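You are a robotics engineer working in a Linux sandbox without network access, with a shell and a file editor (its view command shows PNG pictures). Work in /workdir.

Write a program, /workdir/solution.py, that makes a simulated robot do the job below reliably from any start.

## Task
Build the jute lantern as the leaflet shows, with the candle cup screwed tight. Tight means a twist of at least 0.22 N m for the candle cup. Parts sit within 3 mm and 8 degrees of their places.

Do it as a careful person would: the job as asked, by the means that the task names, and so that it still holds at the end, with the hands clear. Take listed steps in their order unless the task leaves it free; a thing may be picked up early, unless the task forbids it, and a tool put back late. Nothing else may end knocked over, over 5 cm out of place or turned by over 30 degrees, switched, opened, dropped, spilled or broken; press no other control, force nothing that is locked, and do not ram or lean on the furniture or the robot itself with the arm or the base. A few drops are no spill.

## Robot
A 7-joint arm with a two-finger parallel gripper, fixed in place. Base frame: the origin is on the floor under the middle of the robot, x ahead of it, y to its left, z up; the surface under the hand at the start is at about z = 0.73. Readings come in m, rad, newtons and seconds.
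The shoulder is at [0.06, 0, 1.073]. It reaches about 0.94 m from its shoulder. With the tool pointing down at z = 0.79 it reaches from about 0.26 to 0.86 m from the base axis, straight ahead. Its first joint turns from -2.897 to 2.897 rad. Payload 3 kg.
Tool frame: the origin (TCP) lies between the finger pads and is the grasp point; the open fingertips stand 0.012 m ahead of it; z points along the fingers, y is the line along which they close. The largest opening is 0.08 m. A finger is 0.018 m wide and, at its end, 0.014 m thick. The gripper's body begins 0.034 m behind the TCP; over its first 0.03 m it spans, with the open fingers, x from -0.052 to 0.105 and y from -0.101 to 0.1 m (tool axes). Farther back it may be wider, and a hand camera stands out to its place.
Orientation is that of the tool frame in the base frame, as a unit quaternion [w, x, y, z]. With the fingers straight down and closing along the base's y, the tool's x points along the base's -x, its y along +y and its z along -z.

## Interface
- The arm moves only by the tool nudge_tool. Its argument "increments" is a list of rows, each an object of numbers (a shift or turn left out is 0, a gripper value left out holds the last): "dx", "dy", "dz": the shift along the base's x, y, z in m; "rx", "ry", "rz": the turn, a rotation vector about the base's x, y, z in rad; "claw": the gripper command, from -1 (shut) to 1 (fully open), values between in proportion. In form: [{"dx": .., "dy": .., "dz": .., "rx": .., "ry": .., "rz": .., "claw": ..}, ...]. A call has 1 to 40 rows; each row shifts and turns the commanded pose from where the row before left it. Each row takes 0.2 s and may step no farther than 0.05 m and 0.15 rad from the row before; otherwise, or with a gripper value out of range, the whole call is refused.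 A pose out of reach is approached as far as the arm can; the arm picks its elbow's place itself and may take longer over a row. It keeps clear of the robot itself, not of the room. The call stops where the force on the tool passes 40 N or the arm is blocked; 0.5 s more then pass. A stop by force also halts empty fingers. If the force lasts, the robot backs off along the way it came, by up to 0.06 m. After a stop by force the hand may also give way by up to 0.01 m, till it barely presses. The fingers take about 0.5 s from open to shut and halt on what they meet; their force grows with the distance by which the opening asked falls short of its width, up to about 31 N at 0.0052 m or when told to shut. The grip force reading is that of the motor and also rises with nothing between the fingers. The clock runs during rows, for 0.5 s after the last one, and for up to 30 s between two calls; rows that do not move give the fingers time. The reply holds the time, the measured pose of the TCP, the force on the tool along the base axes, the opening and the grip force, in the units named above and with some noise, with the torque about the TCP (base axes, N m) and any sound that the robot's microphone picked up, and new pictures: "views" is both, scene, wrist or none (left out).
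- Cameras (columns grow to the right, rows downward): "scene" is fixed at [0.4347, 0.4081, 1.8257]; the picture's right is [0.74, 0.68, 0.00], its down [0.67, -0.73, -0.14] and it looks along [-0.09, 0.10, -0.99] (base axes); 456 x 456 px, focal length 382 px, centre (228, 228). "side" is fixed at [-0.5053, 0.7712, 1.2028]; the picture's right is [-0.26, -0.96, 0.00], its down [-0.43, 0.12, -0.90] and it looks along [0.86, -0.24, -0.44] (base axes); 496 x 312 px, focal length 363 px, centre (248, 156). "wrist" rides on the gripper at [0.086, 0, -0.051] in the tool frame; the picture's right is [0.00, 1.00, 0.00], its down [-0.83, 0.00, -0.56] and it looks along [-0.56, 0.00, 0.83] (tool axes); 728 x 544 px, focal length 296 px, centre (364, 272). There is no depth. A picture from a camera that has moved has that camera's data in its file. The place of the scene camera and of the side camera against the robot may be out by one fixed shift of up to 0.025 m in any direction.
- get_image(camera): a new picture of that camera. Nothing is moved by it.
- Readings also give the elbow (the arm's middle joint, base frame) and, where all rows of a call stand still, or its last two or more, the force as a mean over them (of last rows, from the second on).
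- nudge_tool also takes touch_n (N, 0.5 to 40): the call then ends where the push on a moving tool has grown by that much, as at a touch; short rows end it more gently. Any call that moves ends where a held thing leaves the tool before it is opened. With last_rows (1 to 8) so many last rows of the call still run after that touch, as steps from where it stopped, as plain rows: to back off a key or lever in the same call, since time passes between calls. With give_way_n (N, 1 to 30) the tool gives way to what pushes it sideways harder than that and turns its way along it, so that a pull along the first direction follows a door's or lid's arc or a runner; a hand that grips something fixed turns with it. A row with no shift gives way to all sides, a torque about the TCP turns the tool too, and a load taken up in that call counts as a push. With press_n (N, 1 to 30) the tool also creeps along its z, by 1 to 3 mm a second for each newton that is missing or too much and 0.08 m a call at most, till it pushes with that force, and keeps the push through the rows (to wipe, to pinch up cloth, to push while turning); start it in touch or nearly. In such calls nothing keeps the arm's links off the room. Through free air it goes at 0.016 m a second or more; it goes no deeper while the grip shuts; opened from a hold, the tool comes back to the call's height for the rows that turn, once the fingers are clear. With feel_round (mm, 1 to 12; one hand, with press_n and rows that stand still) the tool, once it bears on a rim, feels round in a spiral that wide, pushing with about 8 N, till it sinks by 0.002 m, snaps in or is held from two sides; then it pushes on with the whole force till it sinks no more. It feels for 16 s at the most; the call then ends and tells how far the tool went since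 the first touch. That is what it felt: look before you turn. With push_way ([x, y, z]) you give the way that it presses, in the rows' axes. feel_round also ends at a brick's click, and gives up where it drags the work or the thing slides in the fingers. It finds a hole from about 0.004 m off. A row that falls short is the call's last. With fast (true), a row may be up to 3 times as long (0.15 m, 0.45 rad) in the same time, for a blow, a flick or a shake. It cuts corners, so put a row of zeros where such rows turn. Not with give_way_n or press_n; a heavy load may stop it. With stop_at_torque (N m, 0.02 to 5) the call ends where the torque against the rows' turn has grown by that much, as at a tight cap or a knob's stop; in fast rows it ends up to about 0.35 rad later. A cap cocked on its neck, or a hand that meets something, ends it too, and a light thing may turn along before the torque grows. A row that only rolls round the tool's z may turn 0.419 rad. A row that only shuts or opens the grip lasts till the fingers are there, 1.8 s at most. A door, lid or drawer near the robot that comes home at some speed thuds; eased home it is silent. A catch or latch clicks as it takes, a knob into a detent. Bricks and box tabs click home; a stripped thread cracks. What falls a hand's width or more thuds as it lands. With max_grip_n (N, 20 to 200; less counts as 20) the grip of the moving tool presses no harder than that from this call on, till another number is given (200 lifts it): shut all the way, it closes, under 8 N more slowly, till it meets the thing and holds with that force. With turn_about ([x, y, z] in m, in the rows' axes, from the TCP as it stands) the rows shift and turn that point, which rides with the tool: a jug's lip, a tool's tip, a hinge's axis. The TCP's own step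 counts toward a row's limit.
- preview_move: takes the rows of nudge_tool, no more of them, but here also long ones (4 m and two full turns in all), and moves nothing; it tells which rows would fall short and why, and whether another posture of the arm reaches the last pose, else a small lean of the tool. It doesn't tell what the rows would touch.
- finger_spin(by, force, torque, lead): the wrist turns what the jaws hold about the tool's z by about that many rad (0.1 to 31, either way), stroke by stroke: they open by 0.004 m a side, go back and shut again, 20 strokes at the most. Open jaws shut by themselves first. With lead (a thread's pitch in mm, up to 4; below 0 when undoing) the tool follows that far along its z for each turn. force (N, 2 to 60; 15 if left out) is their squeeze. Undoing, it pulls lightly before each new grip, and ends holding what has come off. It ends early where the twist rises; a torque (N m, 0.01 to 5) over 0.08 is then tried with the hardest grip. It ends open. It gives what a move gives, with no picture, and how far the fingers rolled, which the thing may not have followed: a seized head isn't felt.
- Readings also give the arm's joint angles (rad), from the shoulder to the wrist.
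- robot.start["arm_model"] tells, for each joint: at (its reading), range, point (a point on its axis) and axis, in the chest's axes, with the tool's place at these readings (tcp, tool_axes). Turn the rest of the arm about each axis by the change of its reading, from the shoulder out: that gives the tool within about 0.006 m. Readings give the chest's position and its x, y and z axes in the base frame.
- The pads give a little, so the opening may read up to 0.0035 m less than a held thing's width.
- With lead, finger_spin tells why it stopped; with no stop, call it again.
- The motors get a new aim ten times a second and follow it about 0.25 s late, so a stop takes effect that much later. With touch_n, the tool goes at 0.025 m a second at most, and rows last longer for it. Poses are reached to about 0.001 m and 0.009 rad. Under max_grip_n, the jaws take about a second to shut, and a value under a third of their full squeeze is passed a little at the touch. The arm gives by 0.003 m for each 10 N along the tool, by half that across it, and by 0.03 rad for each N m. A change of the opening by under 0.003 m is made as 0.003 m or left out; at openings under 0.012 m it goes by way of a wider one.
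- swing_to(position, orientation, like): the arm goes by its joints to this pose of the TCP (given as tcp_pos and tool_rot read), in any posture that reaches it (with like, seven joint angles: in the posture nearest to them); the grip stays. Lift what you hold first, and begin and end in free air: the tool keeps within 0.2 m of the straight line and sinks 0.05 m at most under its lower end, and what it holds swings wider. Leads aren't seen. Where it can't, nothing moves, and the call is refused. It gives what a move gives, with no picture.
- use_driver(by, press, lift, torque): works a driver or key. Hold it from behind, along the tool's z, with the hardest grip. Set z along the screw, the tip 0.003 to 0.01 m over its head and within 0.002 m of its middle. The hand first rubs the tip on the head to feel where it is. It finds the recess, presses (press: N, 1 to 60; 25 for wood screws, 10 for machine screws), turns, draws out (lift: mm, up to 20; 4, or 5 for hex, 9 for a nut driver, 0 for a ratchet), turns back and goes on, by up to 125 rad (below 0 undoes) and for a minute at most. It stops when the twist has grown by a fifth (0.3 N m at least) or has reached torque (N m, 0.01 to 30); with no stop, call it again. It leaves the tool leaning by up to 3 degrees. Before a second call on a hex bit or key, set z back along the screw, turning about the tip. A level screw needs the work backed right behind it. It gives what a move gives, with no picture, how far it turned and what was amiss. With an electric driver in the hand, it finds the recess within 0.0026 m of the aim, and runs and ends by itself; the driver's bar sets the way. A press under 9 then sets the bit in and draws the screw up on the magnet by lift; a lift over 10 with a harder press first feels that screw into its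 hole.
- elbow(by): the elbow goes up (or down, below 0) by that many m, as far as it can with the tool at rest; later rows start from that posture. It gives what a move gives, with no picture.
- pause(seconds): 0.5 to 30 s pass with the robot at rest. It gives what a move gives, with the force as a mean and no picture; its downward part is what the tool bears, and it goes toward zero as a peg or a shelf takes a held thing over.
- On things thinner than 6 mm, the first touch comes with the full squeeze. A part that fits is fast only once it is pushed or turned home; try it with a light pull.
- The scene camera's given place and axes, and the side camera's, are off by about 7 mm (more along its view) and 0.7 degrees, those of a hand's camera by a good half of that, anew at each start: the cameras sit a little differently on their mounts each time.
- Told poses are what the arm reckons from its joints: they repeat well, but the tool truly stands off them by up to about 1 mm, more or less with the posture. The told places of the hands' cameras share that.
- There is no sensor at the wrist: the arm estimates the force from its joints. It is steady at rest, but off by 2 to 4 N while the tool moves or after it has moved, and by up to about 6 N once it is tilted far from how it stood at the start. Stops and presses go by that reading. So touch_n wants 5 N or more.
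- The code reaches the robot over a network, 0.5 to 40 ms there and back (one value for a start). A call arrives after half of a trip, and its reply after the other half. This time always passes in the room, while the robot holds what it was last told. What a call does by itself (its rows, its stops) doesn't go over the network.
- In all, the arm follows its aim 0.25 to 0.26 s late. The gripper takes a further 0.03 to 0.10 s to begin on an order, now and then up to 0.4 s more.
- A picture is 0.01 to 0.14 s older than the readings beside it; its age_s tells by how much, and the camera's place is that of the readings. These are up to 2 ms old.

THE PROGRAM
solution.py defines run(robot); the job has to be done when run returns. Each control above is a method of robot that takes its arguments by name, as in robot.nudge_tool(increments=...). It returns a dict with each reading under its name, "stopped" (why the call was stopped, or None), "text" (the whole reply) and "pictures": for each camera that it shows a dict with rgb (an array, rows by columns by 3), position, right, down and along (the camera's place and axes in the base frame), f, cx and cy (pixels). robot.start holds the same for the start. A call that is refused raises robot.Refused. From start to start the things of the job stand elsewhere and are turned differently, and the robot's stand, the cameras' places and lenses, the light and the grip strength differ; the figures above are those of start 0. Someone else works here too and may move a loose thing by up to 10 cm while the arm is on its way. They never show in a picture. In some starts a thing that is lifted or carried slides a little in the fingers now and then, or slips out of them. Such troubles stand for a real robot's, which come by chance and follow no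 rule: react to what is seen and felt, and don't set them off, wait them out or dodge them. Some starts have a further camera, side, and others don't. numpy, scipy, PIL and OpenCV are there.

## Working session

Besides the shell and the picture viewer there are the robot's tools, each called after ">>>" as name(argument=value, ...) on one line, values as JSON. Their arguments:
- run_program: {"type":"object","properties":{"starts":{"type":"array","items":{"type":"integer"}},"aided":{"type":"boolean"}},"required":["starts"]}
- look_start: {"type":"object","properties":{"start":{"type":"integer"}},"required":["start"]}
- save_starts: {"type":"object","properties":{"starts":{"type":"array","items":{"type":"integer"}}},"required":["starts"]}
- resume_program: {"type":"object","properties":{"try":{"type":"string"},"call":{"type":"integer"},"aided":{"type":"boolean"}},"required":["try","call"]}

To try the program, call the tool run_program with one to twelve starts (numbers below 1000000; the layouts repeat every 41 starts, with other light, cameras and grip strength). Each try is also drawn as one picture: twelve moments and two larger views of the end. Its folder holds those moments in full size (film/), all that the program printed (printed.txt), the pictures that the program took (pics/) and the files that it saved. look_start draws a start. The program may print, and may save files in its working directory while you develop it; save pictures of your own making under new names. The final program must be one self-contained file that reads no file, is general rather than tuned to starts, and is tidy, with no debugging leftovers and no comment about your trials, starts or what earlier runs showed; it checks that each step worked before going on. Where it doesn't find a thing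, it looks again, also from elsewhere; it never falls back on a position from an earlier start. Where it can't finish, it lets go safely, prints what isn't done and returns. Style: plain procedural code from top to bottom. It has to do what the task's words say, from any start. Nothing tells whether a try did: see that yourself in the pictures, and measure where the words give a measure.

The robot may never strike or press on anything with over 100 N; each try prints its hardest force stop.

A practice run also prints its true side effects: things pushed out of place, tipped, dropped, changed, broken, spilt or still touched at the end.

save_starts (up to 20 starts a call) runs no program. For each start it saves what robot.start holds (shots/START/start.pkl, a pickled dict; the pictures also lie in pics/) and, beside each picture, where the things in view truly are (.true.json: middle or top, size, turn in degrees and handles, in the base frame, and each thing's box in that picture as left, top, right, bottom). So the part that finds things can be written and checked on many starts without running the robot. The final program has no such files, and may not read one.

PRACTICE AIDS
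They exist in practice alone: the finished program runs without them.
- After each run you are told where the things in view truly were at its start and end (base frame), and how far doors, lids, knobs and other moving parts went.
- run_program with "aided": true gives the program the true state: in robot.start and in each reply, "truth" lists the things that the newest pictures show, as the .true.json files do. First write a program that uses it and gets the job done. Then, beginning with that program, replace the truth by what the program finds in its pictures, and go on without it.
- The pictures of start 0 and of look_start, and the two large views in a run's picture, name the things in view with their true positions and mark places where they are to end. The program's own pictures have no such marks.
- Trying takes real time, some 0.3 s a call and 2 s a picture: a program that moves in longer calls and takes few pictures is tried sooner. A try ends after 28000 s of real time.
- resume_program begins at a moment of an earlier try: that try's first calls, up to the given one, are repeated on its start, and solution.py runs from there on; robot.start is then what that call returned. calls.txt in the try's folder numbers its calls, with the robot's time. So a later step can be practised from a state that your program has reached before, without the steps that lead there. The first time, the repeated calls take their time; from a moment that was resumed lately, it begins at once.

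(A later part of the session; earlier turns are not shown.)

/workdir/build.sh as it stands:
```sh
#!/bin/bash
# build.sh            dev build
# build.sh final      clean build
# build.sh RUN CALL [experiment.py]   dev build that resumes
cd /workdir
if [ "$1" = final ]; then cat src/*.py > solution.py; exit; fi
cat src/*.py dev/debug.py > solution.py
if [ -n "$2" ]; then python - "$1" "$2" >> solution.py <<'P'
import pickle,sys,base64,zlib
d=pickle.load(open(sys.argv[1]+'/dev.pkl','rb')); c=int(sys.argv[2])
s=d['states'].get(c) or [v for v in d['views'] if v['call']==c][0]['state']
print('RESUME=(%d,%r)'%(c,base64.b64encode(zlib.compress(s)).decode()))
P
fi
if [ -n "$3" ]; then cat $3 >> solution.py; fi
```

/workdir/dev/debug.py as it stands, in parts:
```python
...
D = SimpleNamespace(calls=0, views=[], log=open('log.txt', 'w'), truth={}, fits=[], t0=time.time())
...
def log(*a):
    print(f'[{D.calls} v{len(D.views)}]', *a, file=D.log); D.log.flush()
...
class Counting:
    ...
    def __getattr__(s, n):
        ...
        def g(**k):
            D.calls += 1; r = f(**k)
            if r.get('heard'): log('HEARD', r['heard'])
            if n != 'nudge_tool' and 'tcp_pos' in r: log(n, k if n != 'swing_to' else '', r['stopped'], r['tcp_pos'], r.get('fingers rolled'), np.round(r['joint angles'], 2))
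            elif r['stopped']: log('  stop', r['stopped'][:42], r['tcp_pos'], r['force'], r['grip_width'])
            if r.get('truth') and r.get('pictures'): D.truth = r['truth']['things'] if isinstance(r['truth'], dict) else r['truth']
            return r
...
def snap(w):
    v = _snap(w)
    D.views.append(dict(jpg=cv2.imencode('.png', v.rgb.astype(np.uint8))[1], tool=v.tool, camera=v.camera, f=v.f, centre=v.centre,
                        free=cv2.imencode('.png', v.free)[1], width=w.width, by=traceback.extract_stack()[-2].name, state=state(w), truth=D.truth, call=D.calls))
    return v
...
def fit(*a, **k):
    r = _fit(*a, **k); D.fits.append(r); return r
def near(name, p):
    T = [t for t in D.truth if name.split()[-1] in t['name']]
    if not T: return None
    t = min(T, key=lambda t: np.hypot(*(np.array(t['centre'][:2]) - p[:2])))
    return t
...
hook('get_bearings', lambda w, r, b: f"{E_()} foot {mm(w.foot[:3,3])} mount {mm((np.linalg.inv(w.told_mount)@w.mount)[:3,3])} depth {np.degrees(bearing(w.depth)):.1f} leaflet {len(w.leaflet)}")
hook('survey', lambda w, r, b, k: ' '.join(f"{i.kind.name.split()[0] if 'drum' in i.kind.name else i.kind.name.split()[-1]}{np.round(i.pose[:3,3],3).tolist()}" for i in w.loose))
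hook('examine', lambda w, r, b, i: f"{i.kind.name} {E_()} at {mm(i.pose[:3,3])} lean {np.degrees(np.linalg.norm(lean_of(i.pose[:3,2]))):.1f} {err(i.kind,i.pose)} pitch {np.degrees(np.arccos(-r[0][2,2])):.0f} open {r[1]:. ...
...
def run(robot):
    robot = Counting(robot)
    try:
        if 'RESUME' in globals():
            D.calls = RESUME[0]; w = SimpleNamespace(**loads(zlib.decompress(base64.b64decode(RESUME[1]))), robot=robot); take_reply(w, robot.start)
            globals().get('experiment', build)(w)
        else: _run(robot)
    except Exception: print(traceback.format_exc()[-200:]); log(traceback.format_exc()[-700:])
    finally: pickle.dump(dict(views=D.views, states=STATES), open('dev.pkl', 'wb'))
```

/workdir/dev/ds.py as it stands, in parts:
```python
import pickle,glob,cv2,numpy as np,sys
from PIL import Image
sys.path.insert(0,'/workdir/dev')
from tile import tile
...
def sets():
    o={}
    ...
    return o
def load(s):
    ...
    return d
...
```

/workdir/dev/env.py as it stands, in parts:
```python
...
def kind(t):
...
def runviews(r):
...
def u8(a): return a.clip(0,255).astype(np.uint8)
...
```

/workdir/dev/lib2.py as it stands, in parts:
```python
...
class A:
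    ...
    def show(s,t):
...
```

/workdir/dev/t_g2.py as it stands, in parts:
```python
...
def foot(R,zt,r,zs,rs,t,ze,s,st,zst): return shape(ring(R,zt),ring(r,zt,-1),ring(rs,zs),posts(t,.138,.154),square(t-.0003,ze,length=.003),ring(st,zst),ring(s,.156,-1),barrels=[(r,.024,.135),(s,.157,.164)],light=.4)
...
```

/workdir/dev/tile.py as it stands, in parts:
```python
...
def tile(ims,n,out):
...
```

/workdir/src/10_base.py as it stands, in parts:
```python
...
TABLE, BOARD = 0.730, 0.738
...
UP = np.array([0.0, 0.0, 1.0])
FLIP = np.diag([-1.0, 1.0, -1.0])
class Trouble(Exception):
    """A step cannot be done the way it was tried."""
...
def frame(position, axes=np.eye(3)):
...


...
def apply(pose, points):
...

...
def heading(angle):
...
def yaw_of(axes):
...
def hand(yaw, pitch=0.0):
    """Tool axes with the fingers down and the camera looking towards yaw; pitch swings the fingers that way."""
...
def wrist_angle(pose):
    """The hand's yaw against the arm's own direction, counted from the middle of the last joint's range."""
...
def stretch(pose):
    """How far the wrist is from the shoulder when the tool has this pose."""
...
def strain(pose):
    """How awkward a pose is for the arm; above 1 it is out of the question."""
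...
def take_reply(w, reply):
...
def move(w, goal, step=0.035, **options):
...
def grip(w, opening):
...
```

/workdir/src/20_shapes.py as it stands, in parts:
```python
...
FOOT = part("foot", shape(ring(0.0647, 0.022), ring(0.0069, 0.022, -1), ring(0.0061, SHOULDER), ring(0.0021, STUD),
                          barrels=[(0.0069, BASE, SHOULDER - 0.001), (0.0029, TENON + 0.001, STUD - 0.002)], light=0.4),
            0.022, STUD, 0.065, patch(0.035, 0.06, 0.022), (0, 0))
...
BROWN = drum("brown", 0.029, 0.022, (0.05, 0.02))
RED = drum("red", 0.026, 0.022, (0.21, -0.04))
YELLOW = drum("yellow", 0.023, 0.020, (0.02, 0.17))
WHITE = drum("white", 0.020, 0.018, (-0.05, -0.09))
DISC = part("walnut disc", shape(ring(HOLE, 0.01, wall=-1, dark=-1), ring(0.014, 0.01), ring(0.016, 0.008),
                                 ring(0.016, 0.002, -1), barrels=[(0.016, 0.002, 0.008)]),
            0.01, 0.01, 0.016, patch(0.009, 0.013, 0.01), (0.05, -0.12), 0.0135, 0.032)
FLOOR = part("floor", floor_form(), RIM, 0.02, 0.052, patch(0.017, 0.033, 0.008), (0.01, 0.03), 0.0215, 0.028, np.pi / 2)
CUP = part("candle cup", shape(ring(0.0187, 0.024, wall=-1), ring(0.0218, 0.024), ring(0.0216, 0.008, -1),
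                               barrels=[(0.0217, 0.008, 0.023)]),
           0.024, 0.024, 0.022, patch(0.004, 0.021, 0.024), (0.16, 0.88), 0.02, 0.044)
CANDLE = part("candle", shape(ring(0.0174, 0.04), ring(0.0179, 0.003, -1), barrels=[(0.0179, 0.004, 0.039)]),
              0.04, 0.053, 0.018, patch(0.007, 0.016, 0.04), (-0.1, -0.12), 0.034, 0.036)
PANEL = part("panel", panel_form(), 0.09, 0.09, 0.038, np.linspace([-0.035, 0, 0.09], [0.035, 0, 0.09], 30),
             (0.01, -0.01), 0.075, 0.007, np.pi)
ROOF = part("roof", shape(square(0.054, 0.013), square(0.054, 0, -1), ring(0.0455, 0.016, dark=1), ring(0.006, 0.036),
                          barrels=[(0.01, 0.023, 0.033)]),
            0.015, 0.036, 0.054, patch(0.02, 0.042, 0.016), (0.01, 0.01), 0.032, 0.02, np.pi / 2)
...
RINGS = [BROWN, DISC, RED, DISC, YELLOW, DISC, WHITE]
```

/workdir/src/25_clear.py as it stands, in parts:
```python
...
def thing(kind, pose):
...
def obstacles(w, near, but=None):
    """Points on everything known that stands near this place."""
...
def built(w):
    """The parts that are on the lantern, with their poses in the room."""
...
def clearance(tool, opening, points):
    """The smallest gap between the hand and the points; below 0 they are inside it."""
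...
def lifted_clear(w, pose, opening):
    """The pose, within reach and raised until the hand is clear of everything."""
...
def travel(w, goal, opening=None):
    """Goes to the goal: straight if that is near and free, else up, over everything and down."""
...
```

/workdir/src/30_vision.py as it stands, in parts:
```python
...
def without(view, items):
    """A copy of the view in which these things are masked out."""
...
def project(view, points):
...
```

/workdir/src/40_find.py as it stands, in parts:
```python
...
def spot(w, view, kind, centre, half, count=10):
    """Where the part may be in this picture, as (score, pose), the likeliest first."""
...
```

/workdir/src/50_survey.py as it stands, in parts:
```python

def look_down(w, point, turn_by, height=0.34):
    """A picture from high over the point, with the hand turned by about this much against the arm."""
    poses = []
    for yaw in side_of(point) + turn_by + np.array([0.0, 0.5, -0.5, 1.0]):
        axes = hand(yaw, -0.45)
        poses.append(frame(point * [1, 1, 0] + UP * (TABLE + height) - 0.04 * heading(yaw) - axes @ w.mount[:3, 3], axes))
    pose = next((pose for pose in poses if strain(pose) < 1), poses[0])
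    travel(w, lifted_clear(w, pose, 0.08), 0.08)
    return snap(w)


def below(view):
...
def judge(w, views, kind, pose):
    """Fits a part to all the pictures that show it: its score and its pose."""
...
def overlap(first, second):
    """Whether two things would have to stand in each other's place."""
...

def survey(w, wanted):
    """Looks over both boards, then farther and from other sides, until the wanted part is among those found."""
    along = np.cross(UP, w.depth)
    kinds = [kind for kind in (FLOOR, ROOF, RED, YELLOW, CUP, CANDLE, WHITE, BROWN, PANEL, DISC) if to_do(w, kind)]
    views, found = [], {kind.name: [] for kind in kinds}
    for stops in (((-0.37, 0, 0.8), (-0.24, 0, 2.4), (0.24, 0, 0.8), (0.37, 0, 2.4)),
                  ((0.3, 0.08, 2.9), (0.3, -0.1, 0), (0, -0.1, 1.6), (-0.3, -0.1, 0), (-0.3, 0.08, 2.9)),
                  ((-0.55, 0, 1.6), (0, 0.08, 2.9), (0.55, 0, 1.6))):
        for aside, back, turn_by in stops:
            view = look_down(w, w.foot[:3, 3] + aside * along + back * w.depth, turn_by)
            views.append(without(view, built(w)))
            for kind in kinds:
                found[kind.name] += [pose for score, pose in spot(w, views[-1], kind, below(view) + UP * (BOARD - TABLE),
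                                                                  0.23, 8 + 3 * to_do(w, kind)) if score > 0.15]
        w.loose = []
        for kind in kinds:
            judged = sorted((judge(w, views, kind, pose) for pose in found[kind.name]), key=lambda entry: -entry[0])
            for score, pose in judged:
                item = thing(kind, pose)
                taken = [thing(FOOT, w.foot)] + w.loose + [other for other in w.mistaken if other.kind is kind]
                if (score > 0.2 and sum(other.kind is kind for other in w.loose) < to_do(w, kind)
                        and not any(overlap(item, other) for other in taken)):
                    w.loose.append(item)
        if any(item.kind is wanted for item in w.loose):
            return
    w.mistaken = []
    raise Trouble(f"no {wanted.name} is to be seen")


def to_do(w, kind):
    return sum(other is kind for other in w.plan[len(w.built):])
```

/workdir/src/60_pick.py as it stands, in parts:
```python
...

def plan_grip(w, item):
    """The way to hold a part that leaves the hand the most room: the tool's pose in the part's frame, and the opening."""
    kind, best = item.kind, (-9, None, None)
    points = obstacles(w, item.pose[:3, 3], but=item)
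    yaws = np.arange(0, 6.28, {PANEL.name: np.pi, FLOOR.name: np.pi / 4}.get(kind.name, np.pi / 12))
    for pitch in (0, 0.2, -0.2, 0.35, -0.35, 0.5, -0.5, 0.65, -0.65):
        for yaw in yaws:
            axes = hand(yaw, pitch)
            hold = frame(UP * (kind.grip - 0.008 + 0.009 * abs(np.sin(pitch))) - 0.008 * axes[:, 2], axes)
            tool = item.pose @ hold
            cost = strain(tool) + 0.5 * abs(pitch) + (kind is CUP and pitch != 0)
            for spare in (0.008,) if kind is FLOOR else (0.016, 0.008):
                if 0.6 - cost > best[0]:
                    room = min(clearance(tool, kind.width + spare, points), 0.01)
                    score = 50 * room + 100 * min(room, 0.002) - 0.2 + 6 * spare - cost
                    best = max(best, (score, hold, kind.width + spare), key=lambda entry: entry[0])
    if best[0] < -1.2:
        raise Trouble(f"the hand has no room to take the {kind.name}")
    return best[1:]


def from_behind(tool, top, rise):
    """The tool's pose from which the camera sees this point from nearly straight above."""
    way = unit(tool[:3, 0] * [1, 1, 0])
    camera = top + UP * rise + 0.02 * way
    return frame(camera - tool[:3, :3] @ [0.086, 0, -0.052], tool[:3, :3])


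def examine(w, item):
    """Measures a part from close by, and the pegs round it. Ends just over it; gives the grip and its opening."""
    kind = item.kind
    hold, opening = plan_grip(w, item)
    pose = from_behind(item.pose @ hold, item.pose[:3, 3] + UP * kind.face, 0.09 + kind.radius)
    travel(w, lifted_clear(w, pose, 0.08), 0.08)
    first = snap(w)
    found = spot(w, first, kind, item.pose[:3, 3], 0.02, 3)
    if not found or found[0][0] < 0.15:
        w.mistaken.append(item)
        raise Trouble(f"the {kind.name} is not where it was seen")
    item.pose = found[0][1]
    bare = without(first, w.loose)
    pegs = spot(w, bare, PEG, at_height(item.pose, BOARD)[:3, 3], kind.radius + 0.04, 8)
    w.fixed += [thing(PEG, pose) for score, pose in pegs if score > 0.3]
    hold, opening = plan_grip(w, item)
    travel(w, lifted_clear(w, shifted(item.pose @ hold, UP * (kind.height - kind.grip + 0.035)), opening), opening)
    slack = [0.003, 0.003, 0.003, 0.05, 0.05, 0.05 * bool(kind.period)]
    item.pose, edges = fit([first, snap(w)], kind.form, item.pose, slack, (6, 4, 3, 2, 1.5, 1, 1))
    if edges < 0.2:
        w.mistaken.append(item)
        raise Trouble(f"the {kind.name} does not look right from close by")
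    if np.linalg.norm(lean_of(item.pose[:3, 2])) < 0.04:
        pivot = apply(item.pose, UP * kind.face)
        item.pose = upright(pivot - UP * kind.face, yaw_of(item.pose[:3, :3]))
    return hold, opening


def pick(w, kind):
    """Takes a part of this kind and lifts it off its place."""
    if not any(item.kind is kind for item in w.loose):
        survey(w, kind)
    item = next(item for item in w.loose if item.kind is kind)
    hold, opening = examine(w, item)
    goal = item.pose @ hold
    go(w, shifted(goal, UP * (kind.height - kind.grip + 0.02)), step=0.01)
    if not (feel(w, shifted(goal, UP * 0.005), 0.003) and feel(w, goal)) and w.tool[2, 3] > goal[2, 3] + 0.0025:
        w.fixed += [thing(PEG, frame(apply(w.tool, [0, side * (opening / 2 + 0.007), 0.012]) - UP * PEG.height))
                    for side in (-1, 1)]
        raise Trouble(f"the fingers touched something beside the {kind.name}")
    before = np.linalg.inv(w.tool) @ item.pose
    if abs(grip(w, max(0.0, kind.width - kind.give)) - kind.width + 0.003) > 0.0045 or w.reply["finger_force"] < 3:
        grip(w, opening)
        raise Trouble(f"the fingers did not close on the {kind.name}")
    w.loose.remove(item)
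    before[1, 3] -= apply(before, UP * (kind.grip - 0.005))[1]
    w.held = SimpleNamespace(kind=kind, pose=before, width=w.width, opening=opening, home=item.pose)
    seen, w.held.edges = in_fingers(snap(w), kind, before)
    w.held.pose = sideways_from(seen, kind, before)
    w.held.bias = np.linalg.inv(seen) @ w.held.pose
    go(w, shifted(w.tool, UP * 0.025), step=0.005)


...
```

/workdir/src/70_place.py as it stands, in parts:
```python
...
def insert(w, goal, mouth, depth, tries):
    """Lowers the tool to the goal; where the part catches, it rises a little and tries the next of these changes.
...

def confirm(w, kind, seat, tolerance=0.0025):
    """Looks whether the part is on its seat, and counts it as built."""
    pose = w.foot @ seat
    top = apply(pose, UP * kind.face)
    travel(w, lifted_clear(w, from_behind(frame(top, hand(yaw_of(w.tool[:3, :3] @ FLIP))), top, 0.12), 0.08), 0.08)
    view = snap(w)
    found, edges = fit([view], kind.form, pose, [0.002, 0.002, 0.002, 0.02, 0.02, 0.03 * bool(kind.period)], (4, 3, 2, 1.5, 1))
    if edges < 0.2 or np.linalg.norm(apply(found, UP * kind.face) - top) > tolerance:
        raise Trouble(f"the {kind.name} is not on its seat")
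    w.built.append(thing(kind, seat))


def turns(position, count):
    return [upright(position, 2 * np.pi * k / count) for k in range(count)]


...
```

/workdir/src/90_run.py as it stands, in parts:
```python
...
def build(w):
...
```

View /workdir/v/a.png

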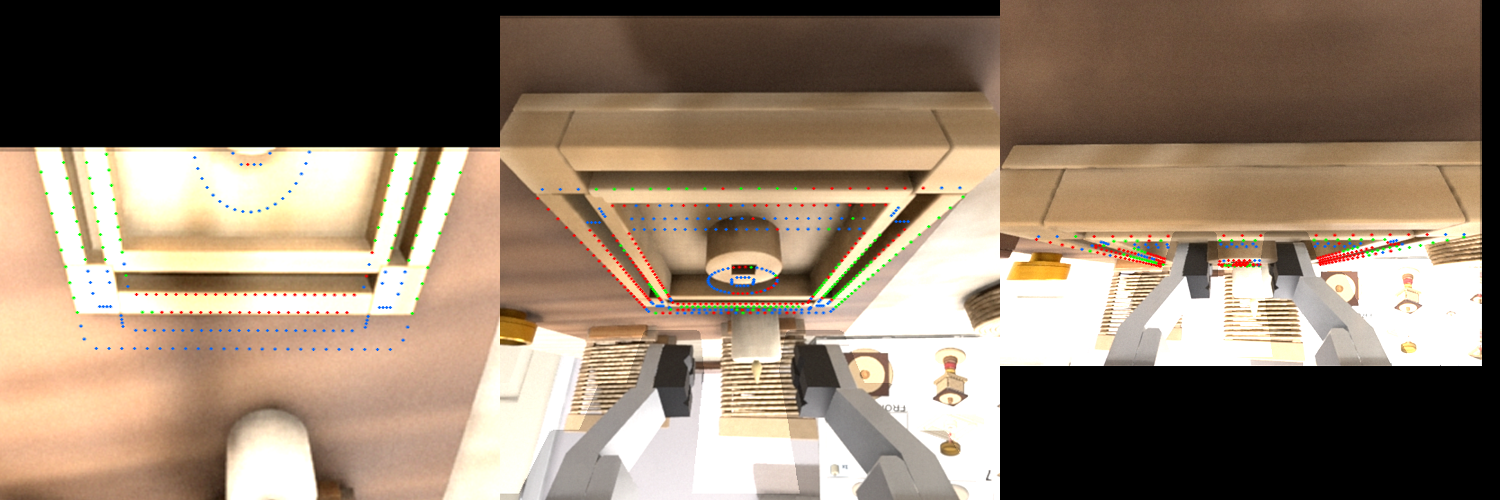

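```bash
cd /workdir; cat > /tmp/a.py <<'E'
import sys; sys.path.insert(0,'dev')
from env import *
V=runviews('021_start1'); w=V[60].w
print([(i.kind.name,i.pose[:3,3].round(3).tolist()) for i in w.loose])
it=[i for i in w.loose if i.kind is FLOOR][0]; P=obstacles(w,it.pose[:3,3],but=it)
for y in np.arange(0,6.28,np.pi/4):
    t=it.pose@frame(UP*FLOOR.grip,hand(y)); print(round(y,2),clearance(t,.036,P),strain(t),stretch(t),wrist_angle(t))
print(w.leaflet.min(0),w.leaflet.max(0))
E
python /tmp/a.py
```

```text
[('floor', [0.104, -0.387, 0.738]), ('roof', [-0.056, -0.514, 0.738]), ('candle cup', [0.027, -0.6, 0.738]), ('candle', [0.184, -0.474, 0.738]), ('panel', [0.119, -0.603, 0.738]), ('panel', [0.216, -0.499, 0.738]), ('panel', [0.156, -0.637, 0.738]), ('panel', [0.109, -0.453, 0.735])]
0.0 -0.020399906 0.03324138415741252 0.3200805131777072 1.2892126309769951
0.79 -0.013005547 0.08608019896269918 0.3200805131777072 2.0746107943744434
1.57 -0.0017605945 1.1635930247707091 0.3200805131777072 2.8600089577718917
2.36 -0.021929938 1.13915747517183 0.3200805131777072 -2.6377781860102463
3.14 -0.020399906 0.0686262349634998 0.3200805131777072 -1.852380022612798
3.93 -0.0039413087 0.022769005757892886 0.3200805131777072 -1.0669818592153497
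4.71 -0.002926547 0.001585787555009369 0.3200805131777072 -0.28158369581790144
5.5 -0.021929938 0.005076580354849245 0.3200805131777072 0.5038144675795468
[ 0.3152 -0.6679  0.73  ] [ 0.7568 -0.2545  0.99  ]
```

```bash
cd /workdir; cat > /tmp/a.py <<'E'
import sys; sys.path.insert(0,'dev')
from env import *
V=runviews('021_start1'); w=V[12].w; vs=V[9:13]; ims=[]
for v in vs[:2]:
    im=u8(v.rgb).copy()
    for s,p in spot(w,v,PANEL,below(v)+UP*.008,.23,20):
        j,q=judge(w,vs,PANEL,p)
        if s>.12: print(round(s,2),round(j,2),p[:3,3].round(3),round(np.degrees(yaw_of(p[:3,:3]))))
        for a in project(v,apply(p,PANEL.paint[::3])): cv2.circle(im,tuple(a.astype(int).tolist()),1,(0,255,0) if s>.3 else (255,0,0),-1)
    ims.append(im); print()
tile(ims,2,'v/a.png')
E
python /tmp/a.py
```

```text
0.67 0.4 [ 0.122 -0.4    0.738] 126
0.64 0.61 [ 0.12  -0.602  0.738] 47
0.56 0.55 [ 0.156 -0.636  0.738] 47
0.55 0.39 [ 0.109 -0.453  0.738] 36
0.52 0.27 [ 0.057 -0.44   0.738] 126
0.47 0.32 [ 0.197 -0.504  0.738] 47
0.34 0.18 [ 0.106 -0.579  0.738] 45
0.28 0.27 [ 0.004 -0.54   0.738] 57
0.25 0.17 [ 0.101 -0.367  0.738] 137
0.25 0.14 [ 0.229 -0.393  0.738] 124
0.16 0.13 [ 0.056 -0.447  0.738] 126
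0.12 0.18 [ 0.069 -0.393  0.738] 37

0.79 0.55 [ 0.216 -0.499  0.738] 47
0.67 0.41 [ 0.08  -0.434  0.738] 126
0.67 0.36 [ 0.133 -0.447  0.738] 36
0.62 0.62 [ 0.119 -0.603  0.738] 47
0.54 0.55 [ 0.156 -0.637  0.738] 47
0.48 0.34 [ 0.249 -0.529  0.738] 48
0.35 0.22 [ 0.141 -0.397  0.738] 125
0.18 0.13 [ 0.208 -0.576  0.738] 40
```

View /workdir/v/a.png

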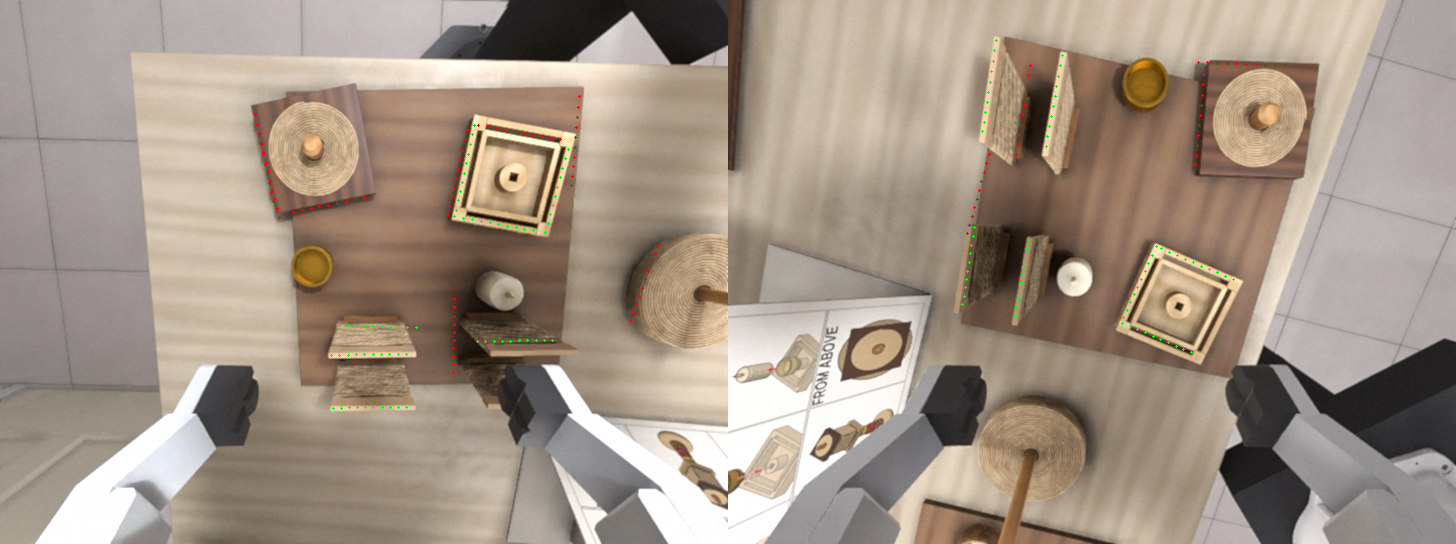

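```bash
cd /workdir; python - <<'E'
s=open('src/50_survey.py').read()
s=s.replace('''def look_down(w, point, turn_by, height=0.34):''','''def look_down(w, point, turn_by, height=0.37):''')
s=s.replace("axes = hand(yaw, -0.45)","axes = hand(yaw, -0.35)").replace("- 0.04 * heading(yaw)","- 0.03 * heading(yaw)")
i=s.index("def survey"); j=s.index("def to_do")
s=s[:i]+'''def sort_out(w, views):
    """The loose parts that these pictures show. The plainest kinds come first and are masked for the others."""
    items = []
    for kind in (FLOOR, ROOF, CUP, RED, YELLOW, CANDLE, WHITE, BROWN, PANEL, DISC):
        count = to_do(w, kind)
        bare = [without(view, items) for view in views if count]
        poses = [pose for view in bare
                 for score, pose in spot(w, view, kind, below(view) + UP * (BOARD - TABLE), 0.25, 7 + 3 * count)
                 if score > 0.15]
        for score, pose in sorted((judge(w, bare, kind, pose) for pose in poses), key=lambda entry: -entry[0]):
            taken = [thing(FOOT, w.foot)] + items + [other for other in w.mistaken if other.kind is kind]
            if count and score > 0.2 and not any(overlap(thing(kind, pose), other) for other in taken):
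                items.append(thing(kind, pose))
                count -= 1
    return items


def survey(w, wanted):
    """Looks over both boards, then farther and from other sides, until the wanted part is among those found."""
    along, views = np.cross(UP, w.depth), []
    for stops in (((-0.38, 0, 0.8), (-0.25, 0, 2.4), (0.25, 0, 0.8), (0.38, 0, 2.4)),
                  ((0.3, 0.08, 2.9), (0.3, -0.1, 0), (0, -0.1, 1.6), (-0.3, -0.1, 0), (-0.3, 0.08, 2.9)),
                  ((-0.55, 0, 1.6), (0, 0.08, 2.9), (0.55, 0, 1.6))):
        for aside, back, turn_by in stops:
            view = look_down(w, w.foot[:3, 3] + aside * along + back * w.depth, turn_by)
            views.append(without(view, built(w)))
        w.loose = sort_out(w, views)
        if any(item.kind is wanted for item in w.loose):
            return
    w.mistaken = []
    raise Trouble(f"no {wanted.name} is to be seen")


'''+s[j:]
open('src/50_survey.py','w').write(s)

s=open('src/60_pick.py').read()
i=s.index("def plan_grip"); j=s.index("def examine")
s=s[:i]+'''def plan_grip(w, item):
    """The best way to hold a part, upright if there is room and reach: the tool's pose in its frame, and the opening."""
    kind, best = item.kind, (9, None, None)
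    points = obstacles(w, item.pose[:3, 3], but=item)
    yaws = np.arange(0, 6.28, {PANEL.name: np.pi, FLOOR.name: np.pi / 4}.get(kind.name, np.pi / 12))
    for pitch in (0, -0.2, 0.2, -0.35, 0.35, -0.5, 0.5, -0.65):
        for yaw in yaws:
            axes = hand(yaw, pitch)
            hold = frame(UP * (kind.grip - 0.008 + 0.009 * abs(np.sin(pitch))) - 0.008 * axes[:, 2], axes)
            tool = item.pose @ hold
            for spare in (0.008,) if kind is FLOOR else (0.016, 0.008):
                cost = strain(tool) + 0.6 * abs(pitch) + 0.5 * max(pitch, 0) + (0.15 + (kind is CUP)) * bool(pitch) - 5 * spare
                if cost < best[0]:
                    room = clearance(tool, kind.width + spare, points)
                    cost += 20 * max(0, 0.01 - room) + 150 * max(0, 0.003 - room)
                    best = min(best, (cost, hold, kind.width + spare), key=lambda entry: entry[0])
    if best[0] > 1.9:
        raise Trouble(f"the hand has no room to take the {kind.name}")
    return best[1:]


def facing(w, axes, point, distance, slant):
    """The tool's pose from which the camera sees the point at this distance, slant off the fingers' direction."""
    return frame(point - axes @ (w.mount[:3, 3] + distance * np.array([-np.sin(slant), 0, np.cos(slant)])), axes)


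'''+s[j:]
s=s.replace("pose = from_behind(item.pose @ hold, item.pose[:3, 3] + UP * kind.face, 0.09 + kind.radius)","pose = facing(w, (item.pose @ hold)[:3, :3], apply(item.pose, UP * kind.face), 0.09 + 1.3 * kind.radius, 0.25)")
s=s.replace("w.loose.remove(item)","w.loose = [other for other in w.loose if other is not item]")
open('src/60_pick.py','w').write(s)

s=open('src/70_place.py').read()
i=s.index("def confirm"); j=s.index("def turns")
s=s[:i]+'''def confirm(w, kind, seat, tolerance=0.0025):
    """Looks whether the part is on its seat, and counts it as built."""
    pose = w.foot @ seat
    top = apply(pose, UP * kind.face)
    travel(w, lifted_clear(w, facing(w, hand(yaw_of(w.tool[:3, :3] @ FLIP)), top, 0.17, 0.6), 0.08), 0.08)
    view = snap(w)
    play = 0.0001 if any(kind is other for other in RINGS) else 0.001
    found, edges = fit([view], kind.form, pose, [play, play, 0.002, 0.01, 0.01, 0.03 * bool(kind.period)], (4, 3, 2, 1.5, 1))
    if edges < 0.2 or np.linalg.norm(apply(found, UP * kind.face) - top) > tolerance:
        raise Trouble(f"the {kind.name} is not on its seat")
    w.built.append(thing(kind, seat))


'''+s[j:]
open('src/70_place.py','w').write(s)
s=open('dev/debug.py').read()
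s=s.replace("""elif r['stopped']: log('  stop', r['stopped'][:42], r['tcp_pos'], r['force'], r['grip_width'])""","""elif r['stopped']: log('  stop', r['stopped'][:60] if 'changed by' not in r['stopped'] else '', r['tcp_pos'], r['force'], r['grip_width'])""")
s=s.replace("t = min(T, key=lambda t: np.hypot(*(np.array(t['centre'][:2]) - p[:2])))","t = min(T, key=lambda t: np.linalg.norm(np.array(t['centre']) - p))")
s=s.replace("print(traceback.format_exc()[-200:]); log(traceback.format_exc()[-700:])","print(traceback.format_exc()[-100:]); log(traceback.format_exc()[-100:] if 'Trouble' in traceback.format_exc()[-150:] else traceback.format_exc()[-900:])")
s=s.replace("""{np.round(i.pose[:3,3],3).tolist()}" for i in w.loose))""","""{np.round(i.pose[:2,3]*1000).astype(int).tolist()}".replace(' ','') for i in w.loose))""")
open('dev/debug.py','w').write(s)
E
cat > /tmp/x.py <<'E'
def experiment(w):
    w.loose=[]; build(w)
E
./build.sh runs/021_start1 231 /tmp/x.py
```

```text
(no output)
```

>>> resume_program(try="runs/021_start1", call=231, aided=true)

```text
start 1: the program ran to its end; ended at 861 s after 235 calls; force stops 0; side effects: none; picture: runs/022_start1/film.png
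truly, at the start (base frame, m): wound drum middle [0.477, -0.231, 0.749], turned -126.0 degrees; walnut disc middle [0.475, 0.016, 0.743], turned 58.0 degrees; wound drum middle [0.569, 0.065, 0.749], turned -155.0 degrees; walnut disc middle [0.481, -0.115, 0.743], turned 91.0 degrees; wound drum middle [0.668, -0.109, 0.748], turned 89.0 degrees; walnut disc middle [0.425, -0.07, 0.743], turned 60.0 degrees; wound drum middle [0.504, -0.047, 0.747], turned -61.0 degrees; slotted lantern floor middle [0.105, -0.387, 0.748], turned -54.0 degrees; battery candle middle [0.184, -0.473, 0.764], turned 21.0 degrees; wound shade panel middle [0.215, -0.499, 0.783], turned -133.0 degrees; wound shade panel middle [0.252, -0.533, 0.783], turned -133.0 degrees; wound shade panel middle [0.12, -0.602, 0.783], turned -133.0 degrees; wound shade panel middle [0.157, -0.636, 0.783], turned -133.0 degrees; lantern roof middle [-0.055, -0.514, 0.756], turned 147.0 degrees; candle cup middle [0.028, -0.599, 0.75], turned -34.0 degrees; drum board middle [0.509, -0.092, 0.737], turned -136.0 degrees
truly, at the end (base frame, m): wound drum middle [0.343, -0.314, 0.765], turned -151.0 degrees; walnut disc middle [0.342, -0.315, 0.781], turned -12.0 degrees; wound drum middle [0.342, -0.314, 0.797], turned 132.0 degrees; walnut disc middle [0.343, -0.315, 0.813], turned 66.0 degrees; wound drum middle [0.342, -0.315, 0.828], turned 64.0 degrees; walnut disc middle [0.343, -0.314, 0.843], turned 35.0 degrees; wound drum middle [0.343, -0.314, 0.857], turned -107.0 degrees; slotted lantern floor middle [0.343, -0.314, 0.876], turned -49.0 degrees; battery candle middle [0.343, -0.314, 0.924], turned 62.0 degrees; wound shade panel middle [0.374, -0.288, 0.917], turned 131.0 degrees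; wound shade panel middle [0.311, -0.343, 0.917], turned 131.0 degrees; wound shade panel middle [0.314, -0.282, 0.917], turned -139.0 degrees; wound shade panel middle [0.371, -0.347, 0.917], turned -139.0 degrees; lantern roof middle [0.343, -0.315, 0.971], turned -139.0 degrees; candle cup middle [0.343, -0.314, 0.898], turned -40.0 degrees; lantern foot middle [0.343, -0.314, 0.813], turned -137.0 degrees
```

```bash
cd /workdir; cat runs/022_start1/log.txt | cut -c1-230 | head -130
```

```text
[231 v0] ===== 7 floor
[243 v5] locate e=0.34 top [342.5, -315.2, 885.7] moved [0.1, -0.1, -0.2] yaw -0.0 lean [-0.    0.13]
[243 v5] measure_tenon yaw 43.7 true -135.0
[256 v9] survey floor[104,-387] roof[-56,-514] cup[27,-600] candle[184,-474] panel[215,-499] panel[253,-534] panel[119,-603] panel[156,-637]
[261 v11] examine floor e=0.84 at [104.4, -387.3, 737.8] lean 0.0 err [-0.6, -0.3, -0.2] yaw 0.2 pitch 0 open 0.036 wrist -0.3 room 20.0
[267 v12] pick e=0.76 bias [-0.1, -0.1, -0.2] width 27.4 f 26.1 inhand [-0.2, -0.3, 21.1] j [-1.2  0.3 -0.2  2.7  0.2  0.2 -0.7]
[273 v14] check_grip e=0.68 n=1 slide [-0.1, 0.0, -0.0] twist [-0.1 -0.  -0.1] err [-0.5, -0.6, -0.3] yaw 0.7
[273 v14] locate e=0.46 top [342.1, -314.7, 885.9] moved [-0.6, 0.5, 0.2] yaw 43.7 lean [0.   0.14]
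[278 v14]   stop  [0.3423, -0.3151, 0.8865] [2.5, 1.1, 3.6] 0.0274
[278 v14] insert calls 3 off [0.2, -0.6, 1.5] F [2.5, 1.1, 3.6]
[282 v15] confirm floor e=0.85 off [0.6, -0.2, -0.7] err [-1.0, 0.3, 0.9] yaw -0.3 t=446 real=317
[282 v15] ===== 8 candle cup
[287 v17] examine candle cup e=0.71 at [27.3, -599.5, 738.2] lean 0.0 err [-0.7, -0.5, 0.2] yaw 0.0 pitch 0 open 0.060 wrist 0.0 room 10.399999618530273
[293 v18] pick e=0.81 bias [-0.5, 0.3, 0.3] width 42.9 f 25.5 inhand [0.3, -0.3, 19.8] j [-1.3  0.6 -0.3  2.   0.3  0.6 -1.1]
[299 v20] check_grip e=0.76 n=1 slide [-0.4, 0.1, 0.3] twist [ 0.2 -0.1 -0. ] err [0.0, -0.5, 0.0] yaw 0.0
[299 v20] locate e=0.80 top [342.5, -315.1, 885.4] moved [0.4, -0.3, -0.5] yaw 43.5 lean [-0.05  0.23]
[302 v20]   stop  [0.3427, -0.3148, 0.9099] [-2.3, 1.8, 2.3] 0.0429
[304 v20] finger_spin {'by': 6.3, 'force': 20, 'torque': 0.3, 'lead': 1.0} None [0.3427, -0.3148, 0.909] 6.301 [-0.59 -0.08 -0.26  2.64 -0.03  0.59 -0.78]
[305 v20] finger_spin {'by': 6.3, 'force': 20, 'torque': 0.3, 'lead': 1.0} None [0.3426, -0.3147, 0.908] 6.301 [-0.5  -0.07 -0.35  2.63 -0.03  0.6  -0.76]
[306 v20] finger_spin {'by': 6.3, 'force': 20, 'torque': 0.3, 'lead': 1.0} None [0.3424, -0.3147, 0.9065] 6.301 [-0.46 -0.07 -0.39  2.64 -0.04  0.59 -0.72]
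[307 v20] finger_spin {'by': 6.3, 'force': 20, 'torque': 0.3, 'lead': 1.0} None [0.3426, -0.3149, 0.9049] 6.301 [-0.44 -0.07 -0.41  2.64 -0.04  0.58 -0.7 ]
[308 v20] finger_spin {'by': 6.3, 'force': 20, 'torque': 0.3, 'lead': 1.0} the twist at the wrist rose to the torque asked for [0.3426, -0.3144, 0.9045] 0.733 [-0.43 -0.07 -0.42  2.64 -0.04  0.57 -0.9 ]
[312 v21] confirm candle cup e=0.76 off [0.4, 0.6, -0.5] err [-0.5, -1.1, -0.6] yaw -0.0 t=614 real=743
[312 v21] ===== 9 candle
[315 v21] swing_to  None [0.161, -0.4031, 1.081] None [-1.27 -0.59 -0.06  2.73 -0.05  0.64 -3.13]
[321 v23] examine candle e=0.56 at [184.0, -472.7, 737.9] lean 0.0 err [0.0, 0.3, 0.4] yaw 0.0 pitch 20 open 0.052 wrist -0.3 room 9.100000381469727
[327 v24] pick e=0.63 bias [0.1, 0.1, 1.2] width 34.6 f 26.6 inhand [10.5, -0.2, 35.2] j [-1.8  0.4  0.6  2.5  0.8 -0.1 -1.4]
[333 v26] check_grip e=0.52 n=31 slide [-0.4, -0.1, 0.3] twist [-0.  -0.1  0. ] err [-0.3, -0.4, -0.5] yaw -0.0
[333 v26] locate e=0.78 top [342.5, -314.9, 885.9] moved [0.0, 0.2, 0.5] yaw 41.4 lean [-0.24  0.3 ]
[337 v26]   stop  [0.3403, -0.3142, 0.934] [0.2, 1.0, 1.4] 0.0346
[337 v26] insert calls 3 off [-0.1, 0.1, 2.9] F [0.2, 1.0, 1.4]
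[341 v27] confirm candle e=0.49 off [-0.2, -0.1, -2.2] err [-0.3, -0.7, -0.1] yaw -0.0 t=664 real=782
[341 v27] ===== 10 panel
[346 v29] examine panel e=0.58 at [215.1, -499.4, 738.1] lean 0.0 err [0.1, -0.4, 0.1] yaw 0.3 pitch 0 open 0.015 wrist 1.3 room 11.600000381469727
[352 v30] pick e=0.46 bias [-0.3, 0.0, -0.1] width 5.3 f 25.6 inhand [0.5, -0.1, 74.9] j [-1.6  0.3  0.3  2.3 -0.2  0.5 -2. ]
[358 v32] check_grip e=0.76 n=1 slide [0.2, -0.2, 0.0] twist [ 0.1 -0.1 -0.6] err [-0.8, -0.7, 0.4] yaw 0.3
[358 v32] locate e=0.82 top [342.3, -314.6, 885.6] moved [-0.1, 0.2, -0.3] yaw 41.4 lean [-0.15  0.26]
[362 v32]   stop  [0.3756, -0.2862, 0.9466] [1.6, 1.2, 2.4] 0.0053
[362 v32] insert calls 3 off [0.3, -0.1, 3.8] F [1.6, 1.2, 2.4]
[366 v33] confirm panel e=0.48 off [0.0, 0.1, 0.9] err [-0.3, -0.1, -1.1] yaw 0.4 t=703 real=831
[366 v33] ===== 11 panel
[371 v35] examine panel e=0.51 at [251.5, -533.4, 738.3] lean 0.0 err [-0.5, -0.4, 0.3] yaw 0.0 pitch 0 open 0.023 wrist 1.2 room 17.299999237060547
[377 v36] pick e=0.28 bias [0.0, -0.0, 0.0] width 5.3 f 26.4 inhand [-0.1, -0.1, 74.2] j [-1.5  0.4  0.2  2.2 -0.2  0.6 -1.9]
[383 v38] check_grip e=0.56 n=1 slide [-0.3, 0.3, -0.0] twist [ 0.3  0.  -0.4] err [0.1, 0.3, 0.0] yaw 1.4
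[383 v38] locate e=0.79 top [342.3, -314.5, 885.9] moved [-0.1, 0.1, 0.3] yaw 41.5 lean [-0.11  0.29]
[387 v38]   stop  [0.3099, -0.3436, 0.9459] [0.4, 1.0, 3.8] 0.0053
[387 v38] insert calls 3 off [-0.2, -0.3, 3.1] F [0.4, 1.0, 3.8]
[391 v39] confirm panel e=0.46 off [0.3, -0.2, -0.0] err [-0.8, 0.1, -0.4] yaw 0.5 t=743 real=878
[391 v39] ===== 12 panel
[396 v41] examine panel e=0.60 at [119.6, -601.7, 737.9] lean 0.0 err [-0.4, 0.3, -0.1] yaw 0.1 pitch 0 open 0.015 wrist 1.5 room 11.899999618530273
[402 v42] pick e=0.55 bias [-0.4, -0.0, -0.1] width 5.3 f 25.6 inhand [-0.1, 0.2, 75.1] j [-1.5  0.5  0.   2.  -0.   0.6 -2.3]
[408 v44] check_grip e=0.73 n=1 slide [0.0, -0.2, 0.1] twist [ 0.2  0.  -0.9] err [-0.0, -0.9, -0.6] yaw 0.3
[408 v44] locate e=0.76 top [342.5, -314.7, 885.6] moved [0.2, -0.2, -0.3] yaw 41.5 lean [-0.1   0.25]
[412 v44]   stop  [0.3141, -0.2819, 0.9458] [1.0, -0.3, 5.1] 0.0053
[412 v44] insert calls 3 off [0.0, 0.0, 2.5] F [1.0, -0.3, 5.1]
[416 v45] confirm panel e=0.54 off [-0.1, -0.7, 0.8] err [0.1, -0.4, -0.8] yaw 0.5 t=784 real=926
[416 v45] ===== 13 panel
[421 v47] examine panel e=0.56 at [156.3, -635.9, 738.3] lean 0.0 err [-0.7, 0.1, 0.3] yaw 0.1 pitch 0 open 0.023 wrist 1.4 room 20.0
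[427 v48] pick e=0.46 bias [0.0, -0.0, 0.0] width 5.3 f 26.2 inhand [-0.0, -0.4, 74.6] j [-1.5  0.6  0.1  1.8 -0.1  0.7 -2.2]
[433 v50] check_grip e=0.67 n=1 slide [-0.4, 0.2, 0.1] twist [ 0.2  0.2 -0.3] err [0.2, -0.8, 0.2] yaw 1.6
[433 v50] locate e=0.66 top [342.4, -315.0, 886.1] moved [-0.1, -0.3, 0.5] yaw 41.5 lean [-0.11  0.26]
[437 v50]   stop  [0.3718, -0.3467, 0.9465] [0.2, 1.9, 4.5] 0.0053
[437 v50] insert calls 3 off [0.5, 0.0, 3.4] F [0.2, 1.9, 4.5]
[441 v51] confirm panel e=0.52 off [-0.4, -0.5, 0.0] err [0.1, -0.1, -0.5] yaw 0.5 t=824 real=974
[441 v51] ===== 14 roof
[446 v53] examine roof e=0.52 at [-55.7, -514.5, 738.0] lean 0.0 err [-0.7, -0.5, 0.0] yaw -0.2 pitch 0 open 0.036 wrist -0.1 room 20.0
[452 v54] pick e=0.58 bias [0.0, -0.1, -0.5] width 19.0 f 26.1 inhand [0.7, -0.6, 33.0] j [-1.7  0.4 -0.1  2.3  0.1  0.4 -0.8]
[458 v56] check_grip e=0.50 n=1 slide [0.2, 0.1, -0.4] twist [-0.1  0.1  0. ] err [0.5, -0.9, -0.8] yaw 0.4
[458 v56] locate e=0.58 top [342.3, -315.0, 885.9] moved [-0.1, 0.0, -0.2] yaw 41.2 lean [-0.12  0.28]
[462 v56] insert calls 3 off [0.0, -0.1, 2.0] F [1.1, 1.4, 3.2]
[466 v57] confirm roof e=0.57 off [0.5, -0.4, 0.2] err [-0.3, 0.2, 0.4] yaw 0.2 t=861 real=1007
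```

View /workdir/runs/022_start1/film.png

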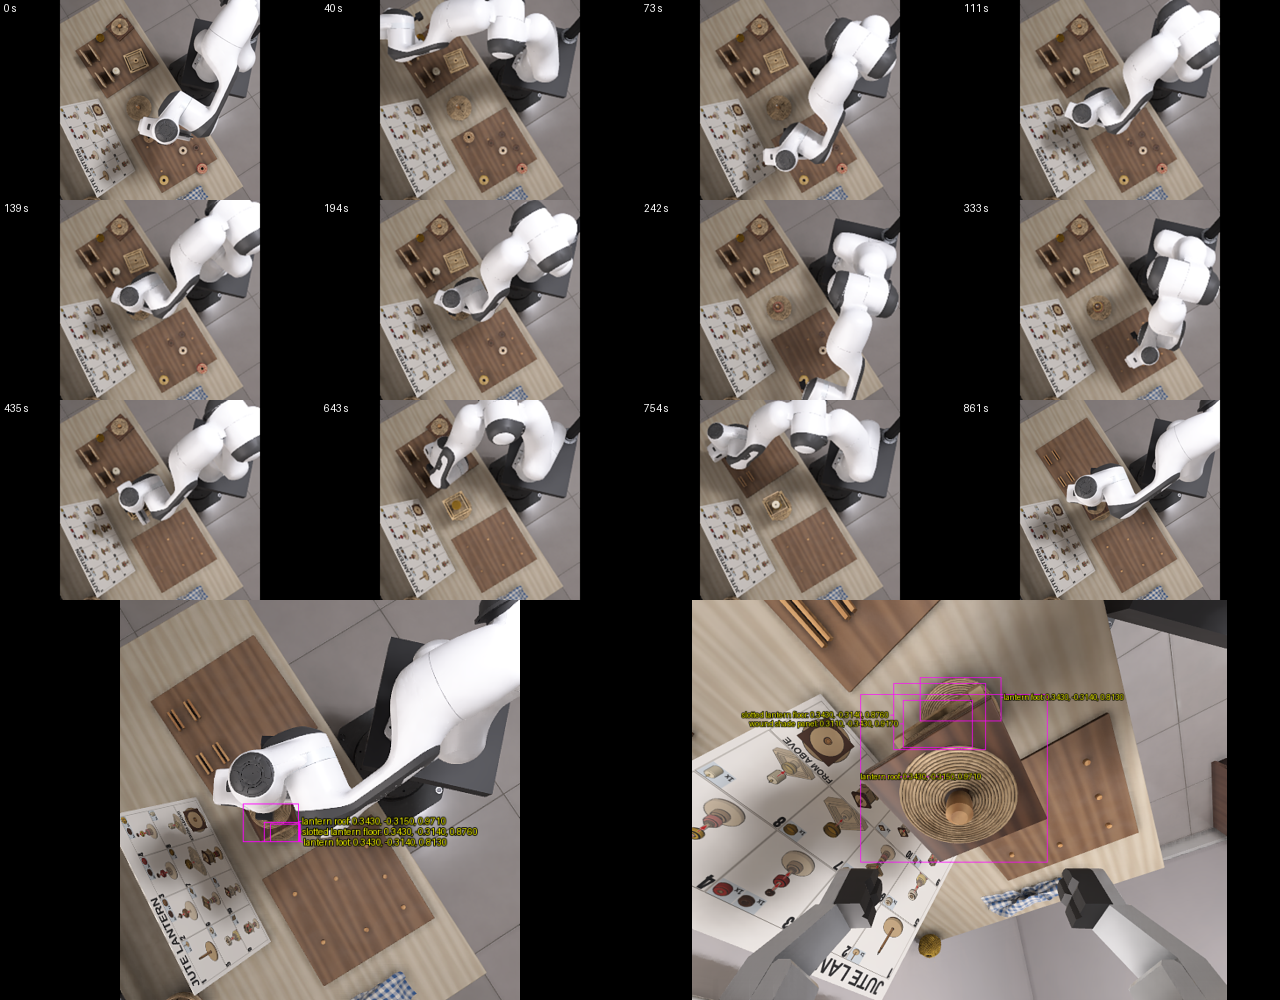

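```bash
cd /workdir; cat > /tmp/x.py <<'E'
def experiment(w):
    w.held=None; R=w.robot
    def yaw(): return yaw_of(w.tool[:3,:3]@FLIP)
    y0=yaw(); p=w.tool[:3,3].copy(); out=[]
    log('start',y0,wrist_angle(w.tool),w.width,p)
    ys=y0+1.2-np.arange(0,2.6,.065)
    for closed in (0,1):
        move(w,frame(p,hand(y0+1.3)),opening=.06); move(w,frame(p,hand(y0+1.25)))
        if closed: grip(w,0)
        for y in ys:
            move(w,frame(p,hand(y)),step=.004); T=[w.reply['ft_torque'][2]]
            for k in range(5): T.append(R.get_image(camera='wrist').get('ft_torque',[0,0,np.nan])[2] if k==0 and closed else take_reply(w,R.nudge_tool(increments=[{}]))['ft_torque'][2])
            tr={t['name']:t['yaw'] for t in D.truth}
            out.append((closed,y,yaw(),T,w.width,w.tool[2,3],w.reply['force'],[tr.get(n) for n in('candle cup','slotted lantern floor','lantern foot')] if closed else None))
    pickle.dump(out,open('tq.pkl','wb'))
E
python - <<'E'
import pickle
d=pickle.load(open('/workdir/runs/022_start1/dev.pkl','rb')); d['states'][307]=[v for v in d['views'] if v['call']==298][0]['state'] if any(v['call']==298 for v in d['views']) else d['views'][19]['state']
pickle.dump(d,open('/workdir/runs/022_start1/dev.pkl','wb'))
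E
./build.sh runs/022_start1 307 /tmp/x.py; sed -n '300,310p' runs/022_start1/calls.txt; head -3 runs/022_start1/calls.txt
```

```text
300 471.8 s nudge_tool
301 473.7 s nudge_tool
302 476.7 s nudge_tool
303 478.2 s nudge_tool
304 506.7 s finger_spin
305 535.9 s finger_spin
306 565.9 s finger_spin
307 595.5 s finger_spin
308 609.8 s finger_spin
309 610.9 s nudge_tool
310 612.2 s nudge_tool
1 2.3 s nudge_tool
2 3.0 s nudge_tool
3 3.8 s nudge_tool
```

>>> resume_program(try="runs/022_start1", call=307, aided=true)

```text
start 1: the program ran to its end; ended at 951 s after 485 calls; force stops 0; side effects: jl cup is still touched; picture: runs/023_start1/film.png
truly, at the start (base frame, m): wound drum middle [0.477, -0.231, 0.749], turned -126.0 degrees; walnut disc middle [0.475, 0.016, 0.743], turned 58.0 degrees; wound drum middle [0.569, 0.065, 0.749], turned -155.0 degrees; walnut disc middle [0.481, -0.115, 0.743], turned 91.0 degrees; wound drum middle [0.668, -0.109, 0.748], turned 89.0 degrees; walnut disc middle [0.425, -0.07, 0.743], turned 60.0 degrees; wound drum middle [0.504, -0.047, 0.747], turned -61.0 degrees; slotted lantern floor middle [0.105, -0.387, 0.748], turned -54.0 degrees; battery candle middle [0.184, -0.473, 0.764], turned 21.0 degrees; wound shade panel middle [0.215, -0.499, 0.783], turned -133.0 degrees; wound shade panel middle [0.252, -0.533, 0.783], turned -133.0 degrees; wound shade panel middle [0.12, -0.602, 0.783], turned -133.0 degrees; wound shade panel middle [0.157, -0.636, 0.783], turned -133.0 degrees; lantern roof middle [-0.055, -0.514, 0.756], turned 147.0 degrees; candle cup middle [0.028, -0.599, 0.75], turned -34.0 degrees; drum board middle [0.509, -0.092, 0.737], turned -136.0 degrees
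truly, at the end (base frame, m): wound drum middle [0.342, -0.316, 0.765], turned -151.0 degrees; wound drum middle [0.342, -0.315, 0.797], turned 132.0 degrees; wound drum middle [0.342, -0.315, 0.828], turned 64.0 degrees; walnut disc middle [0.342, -0.315, 0.843], turned 35.0 degrees; wound drum middle [0.343, -0.315, 0.857], turned -107.0 degrees; slotted lantern floor middle [0.343, -0.315, 0.876], turned -49.0 degrees; battery candle middle [0.184, -0.473, 0.764], turned 21.0 degrees; wound shade panel middle [0.215, -0.499, 0.783], turned -133.0 degrees; wound shade panel middle [0.252, -0.533, 0.783], turned -133.0 degrees; wound shade panel middle [0.12, -0.602, 0.783], turned -133.0 degrees; wound shade panel middle [0.157, -0.636, 0.783], turned -133.0 degrees; lantern roof middle [-0.055, -0.514, 0.756], turned 147.0 degrees; candle cup middle [0.343, -0.315, 0.898], turned -127.0 degrees; lantern foot middle [0.342, -0.315, 0.813], turned -137.0 degrees; leaflet middle [0.563, -0.47, 0.863], turned -139.0 degrees; drum board middle [0.509, -0.092, 0.737], turned -136.0 degrees
```

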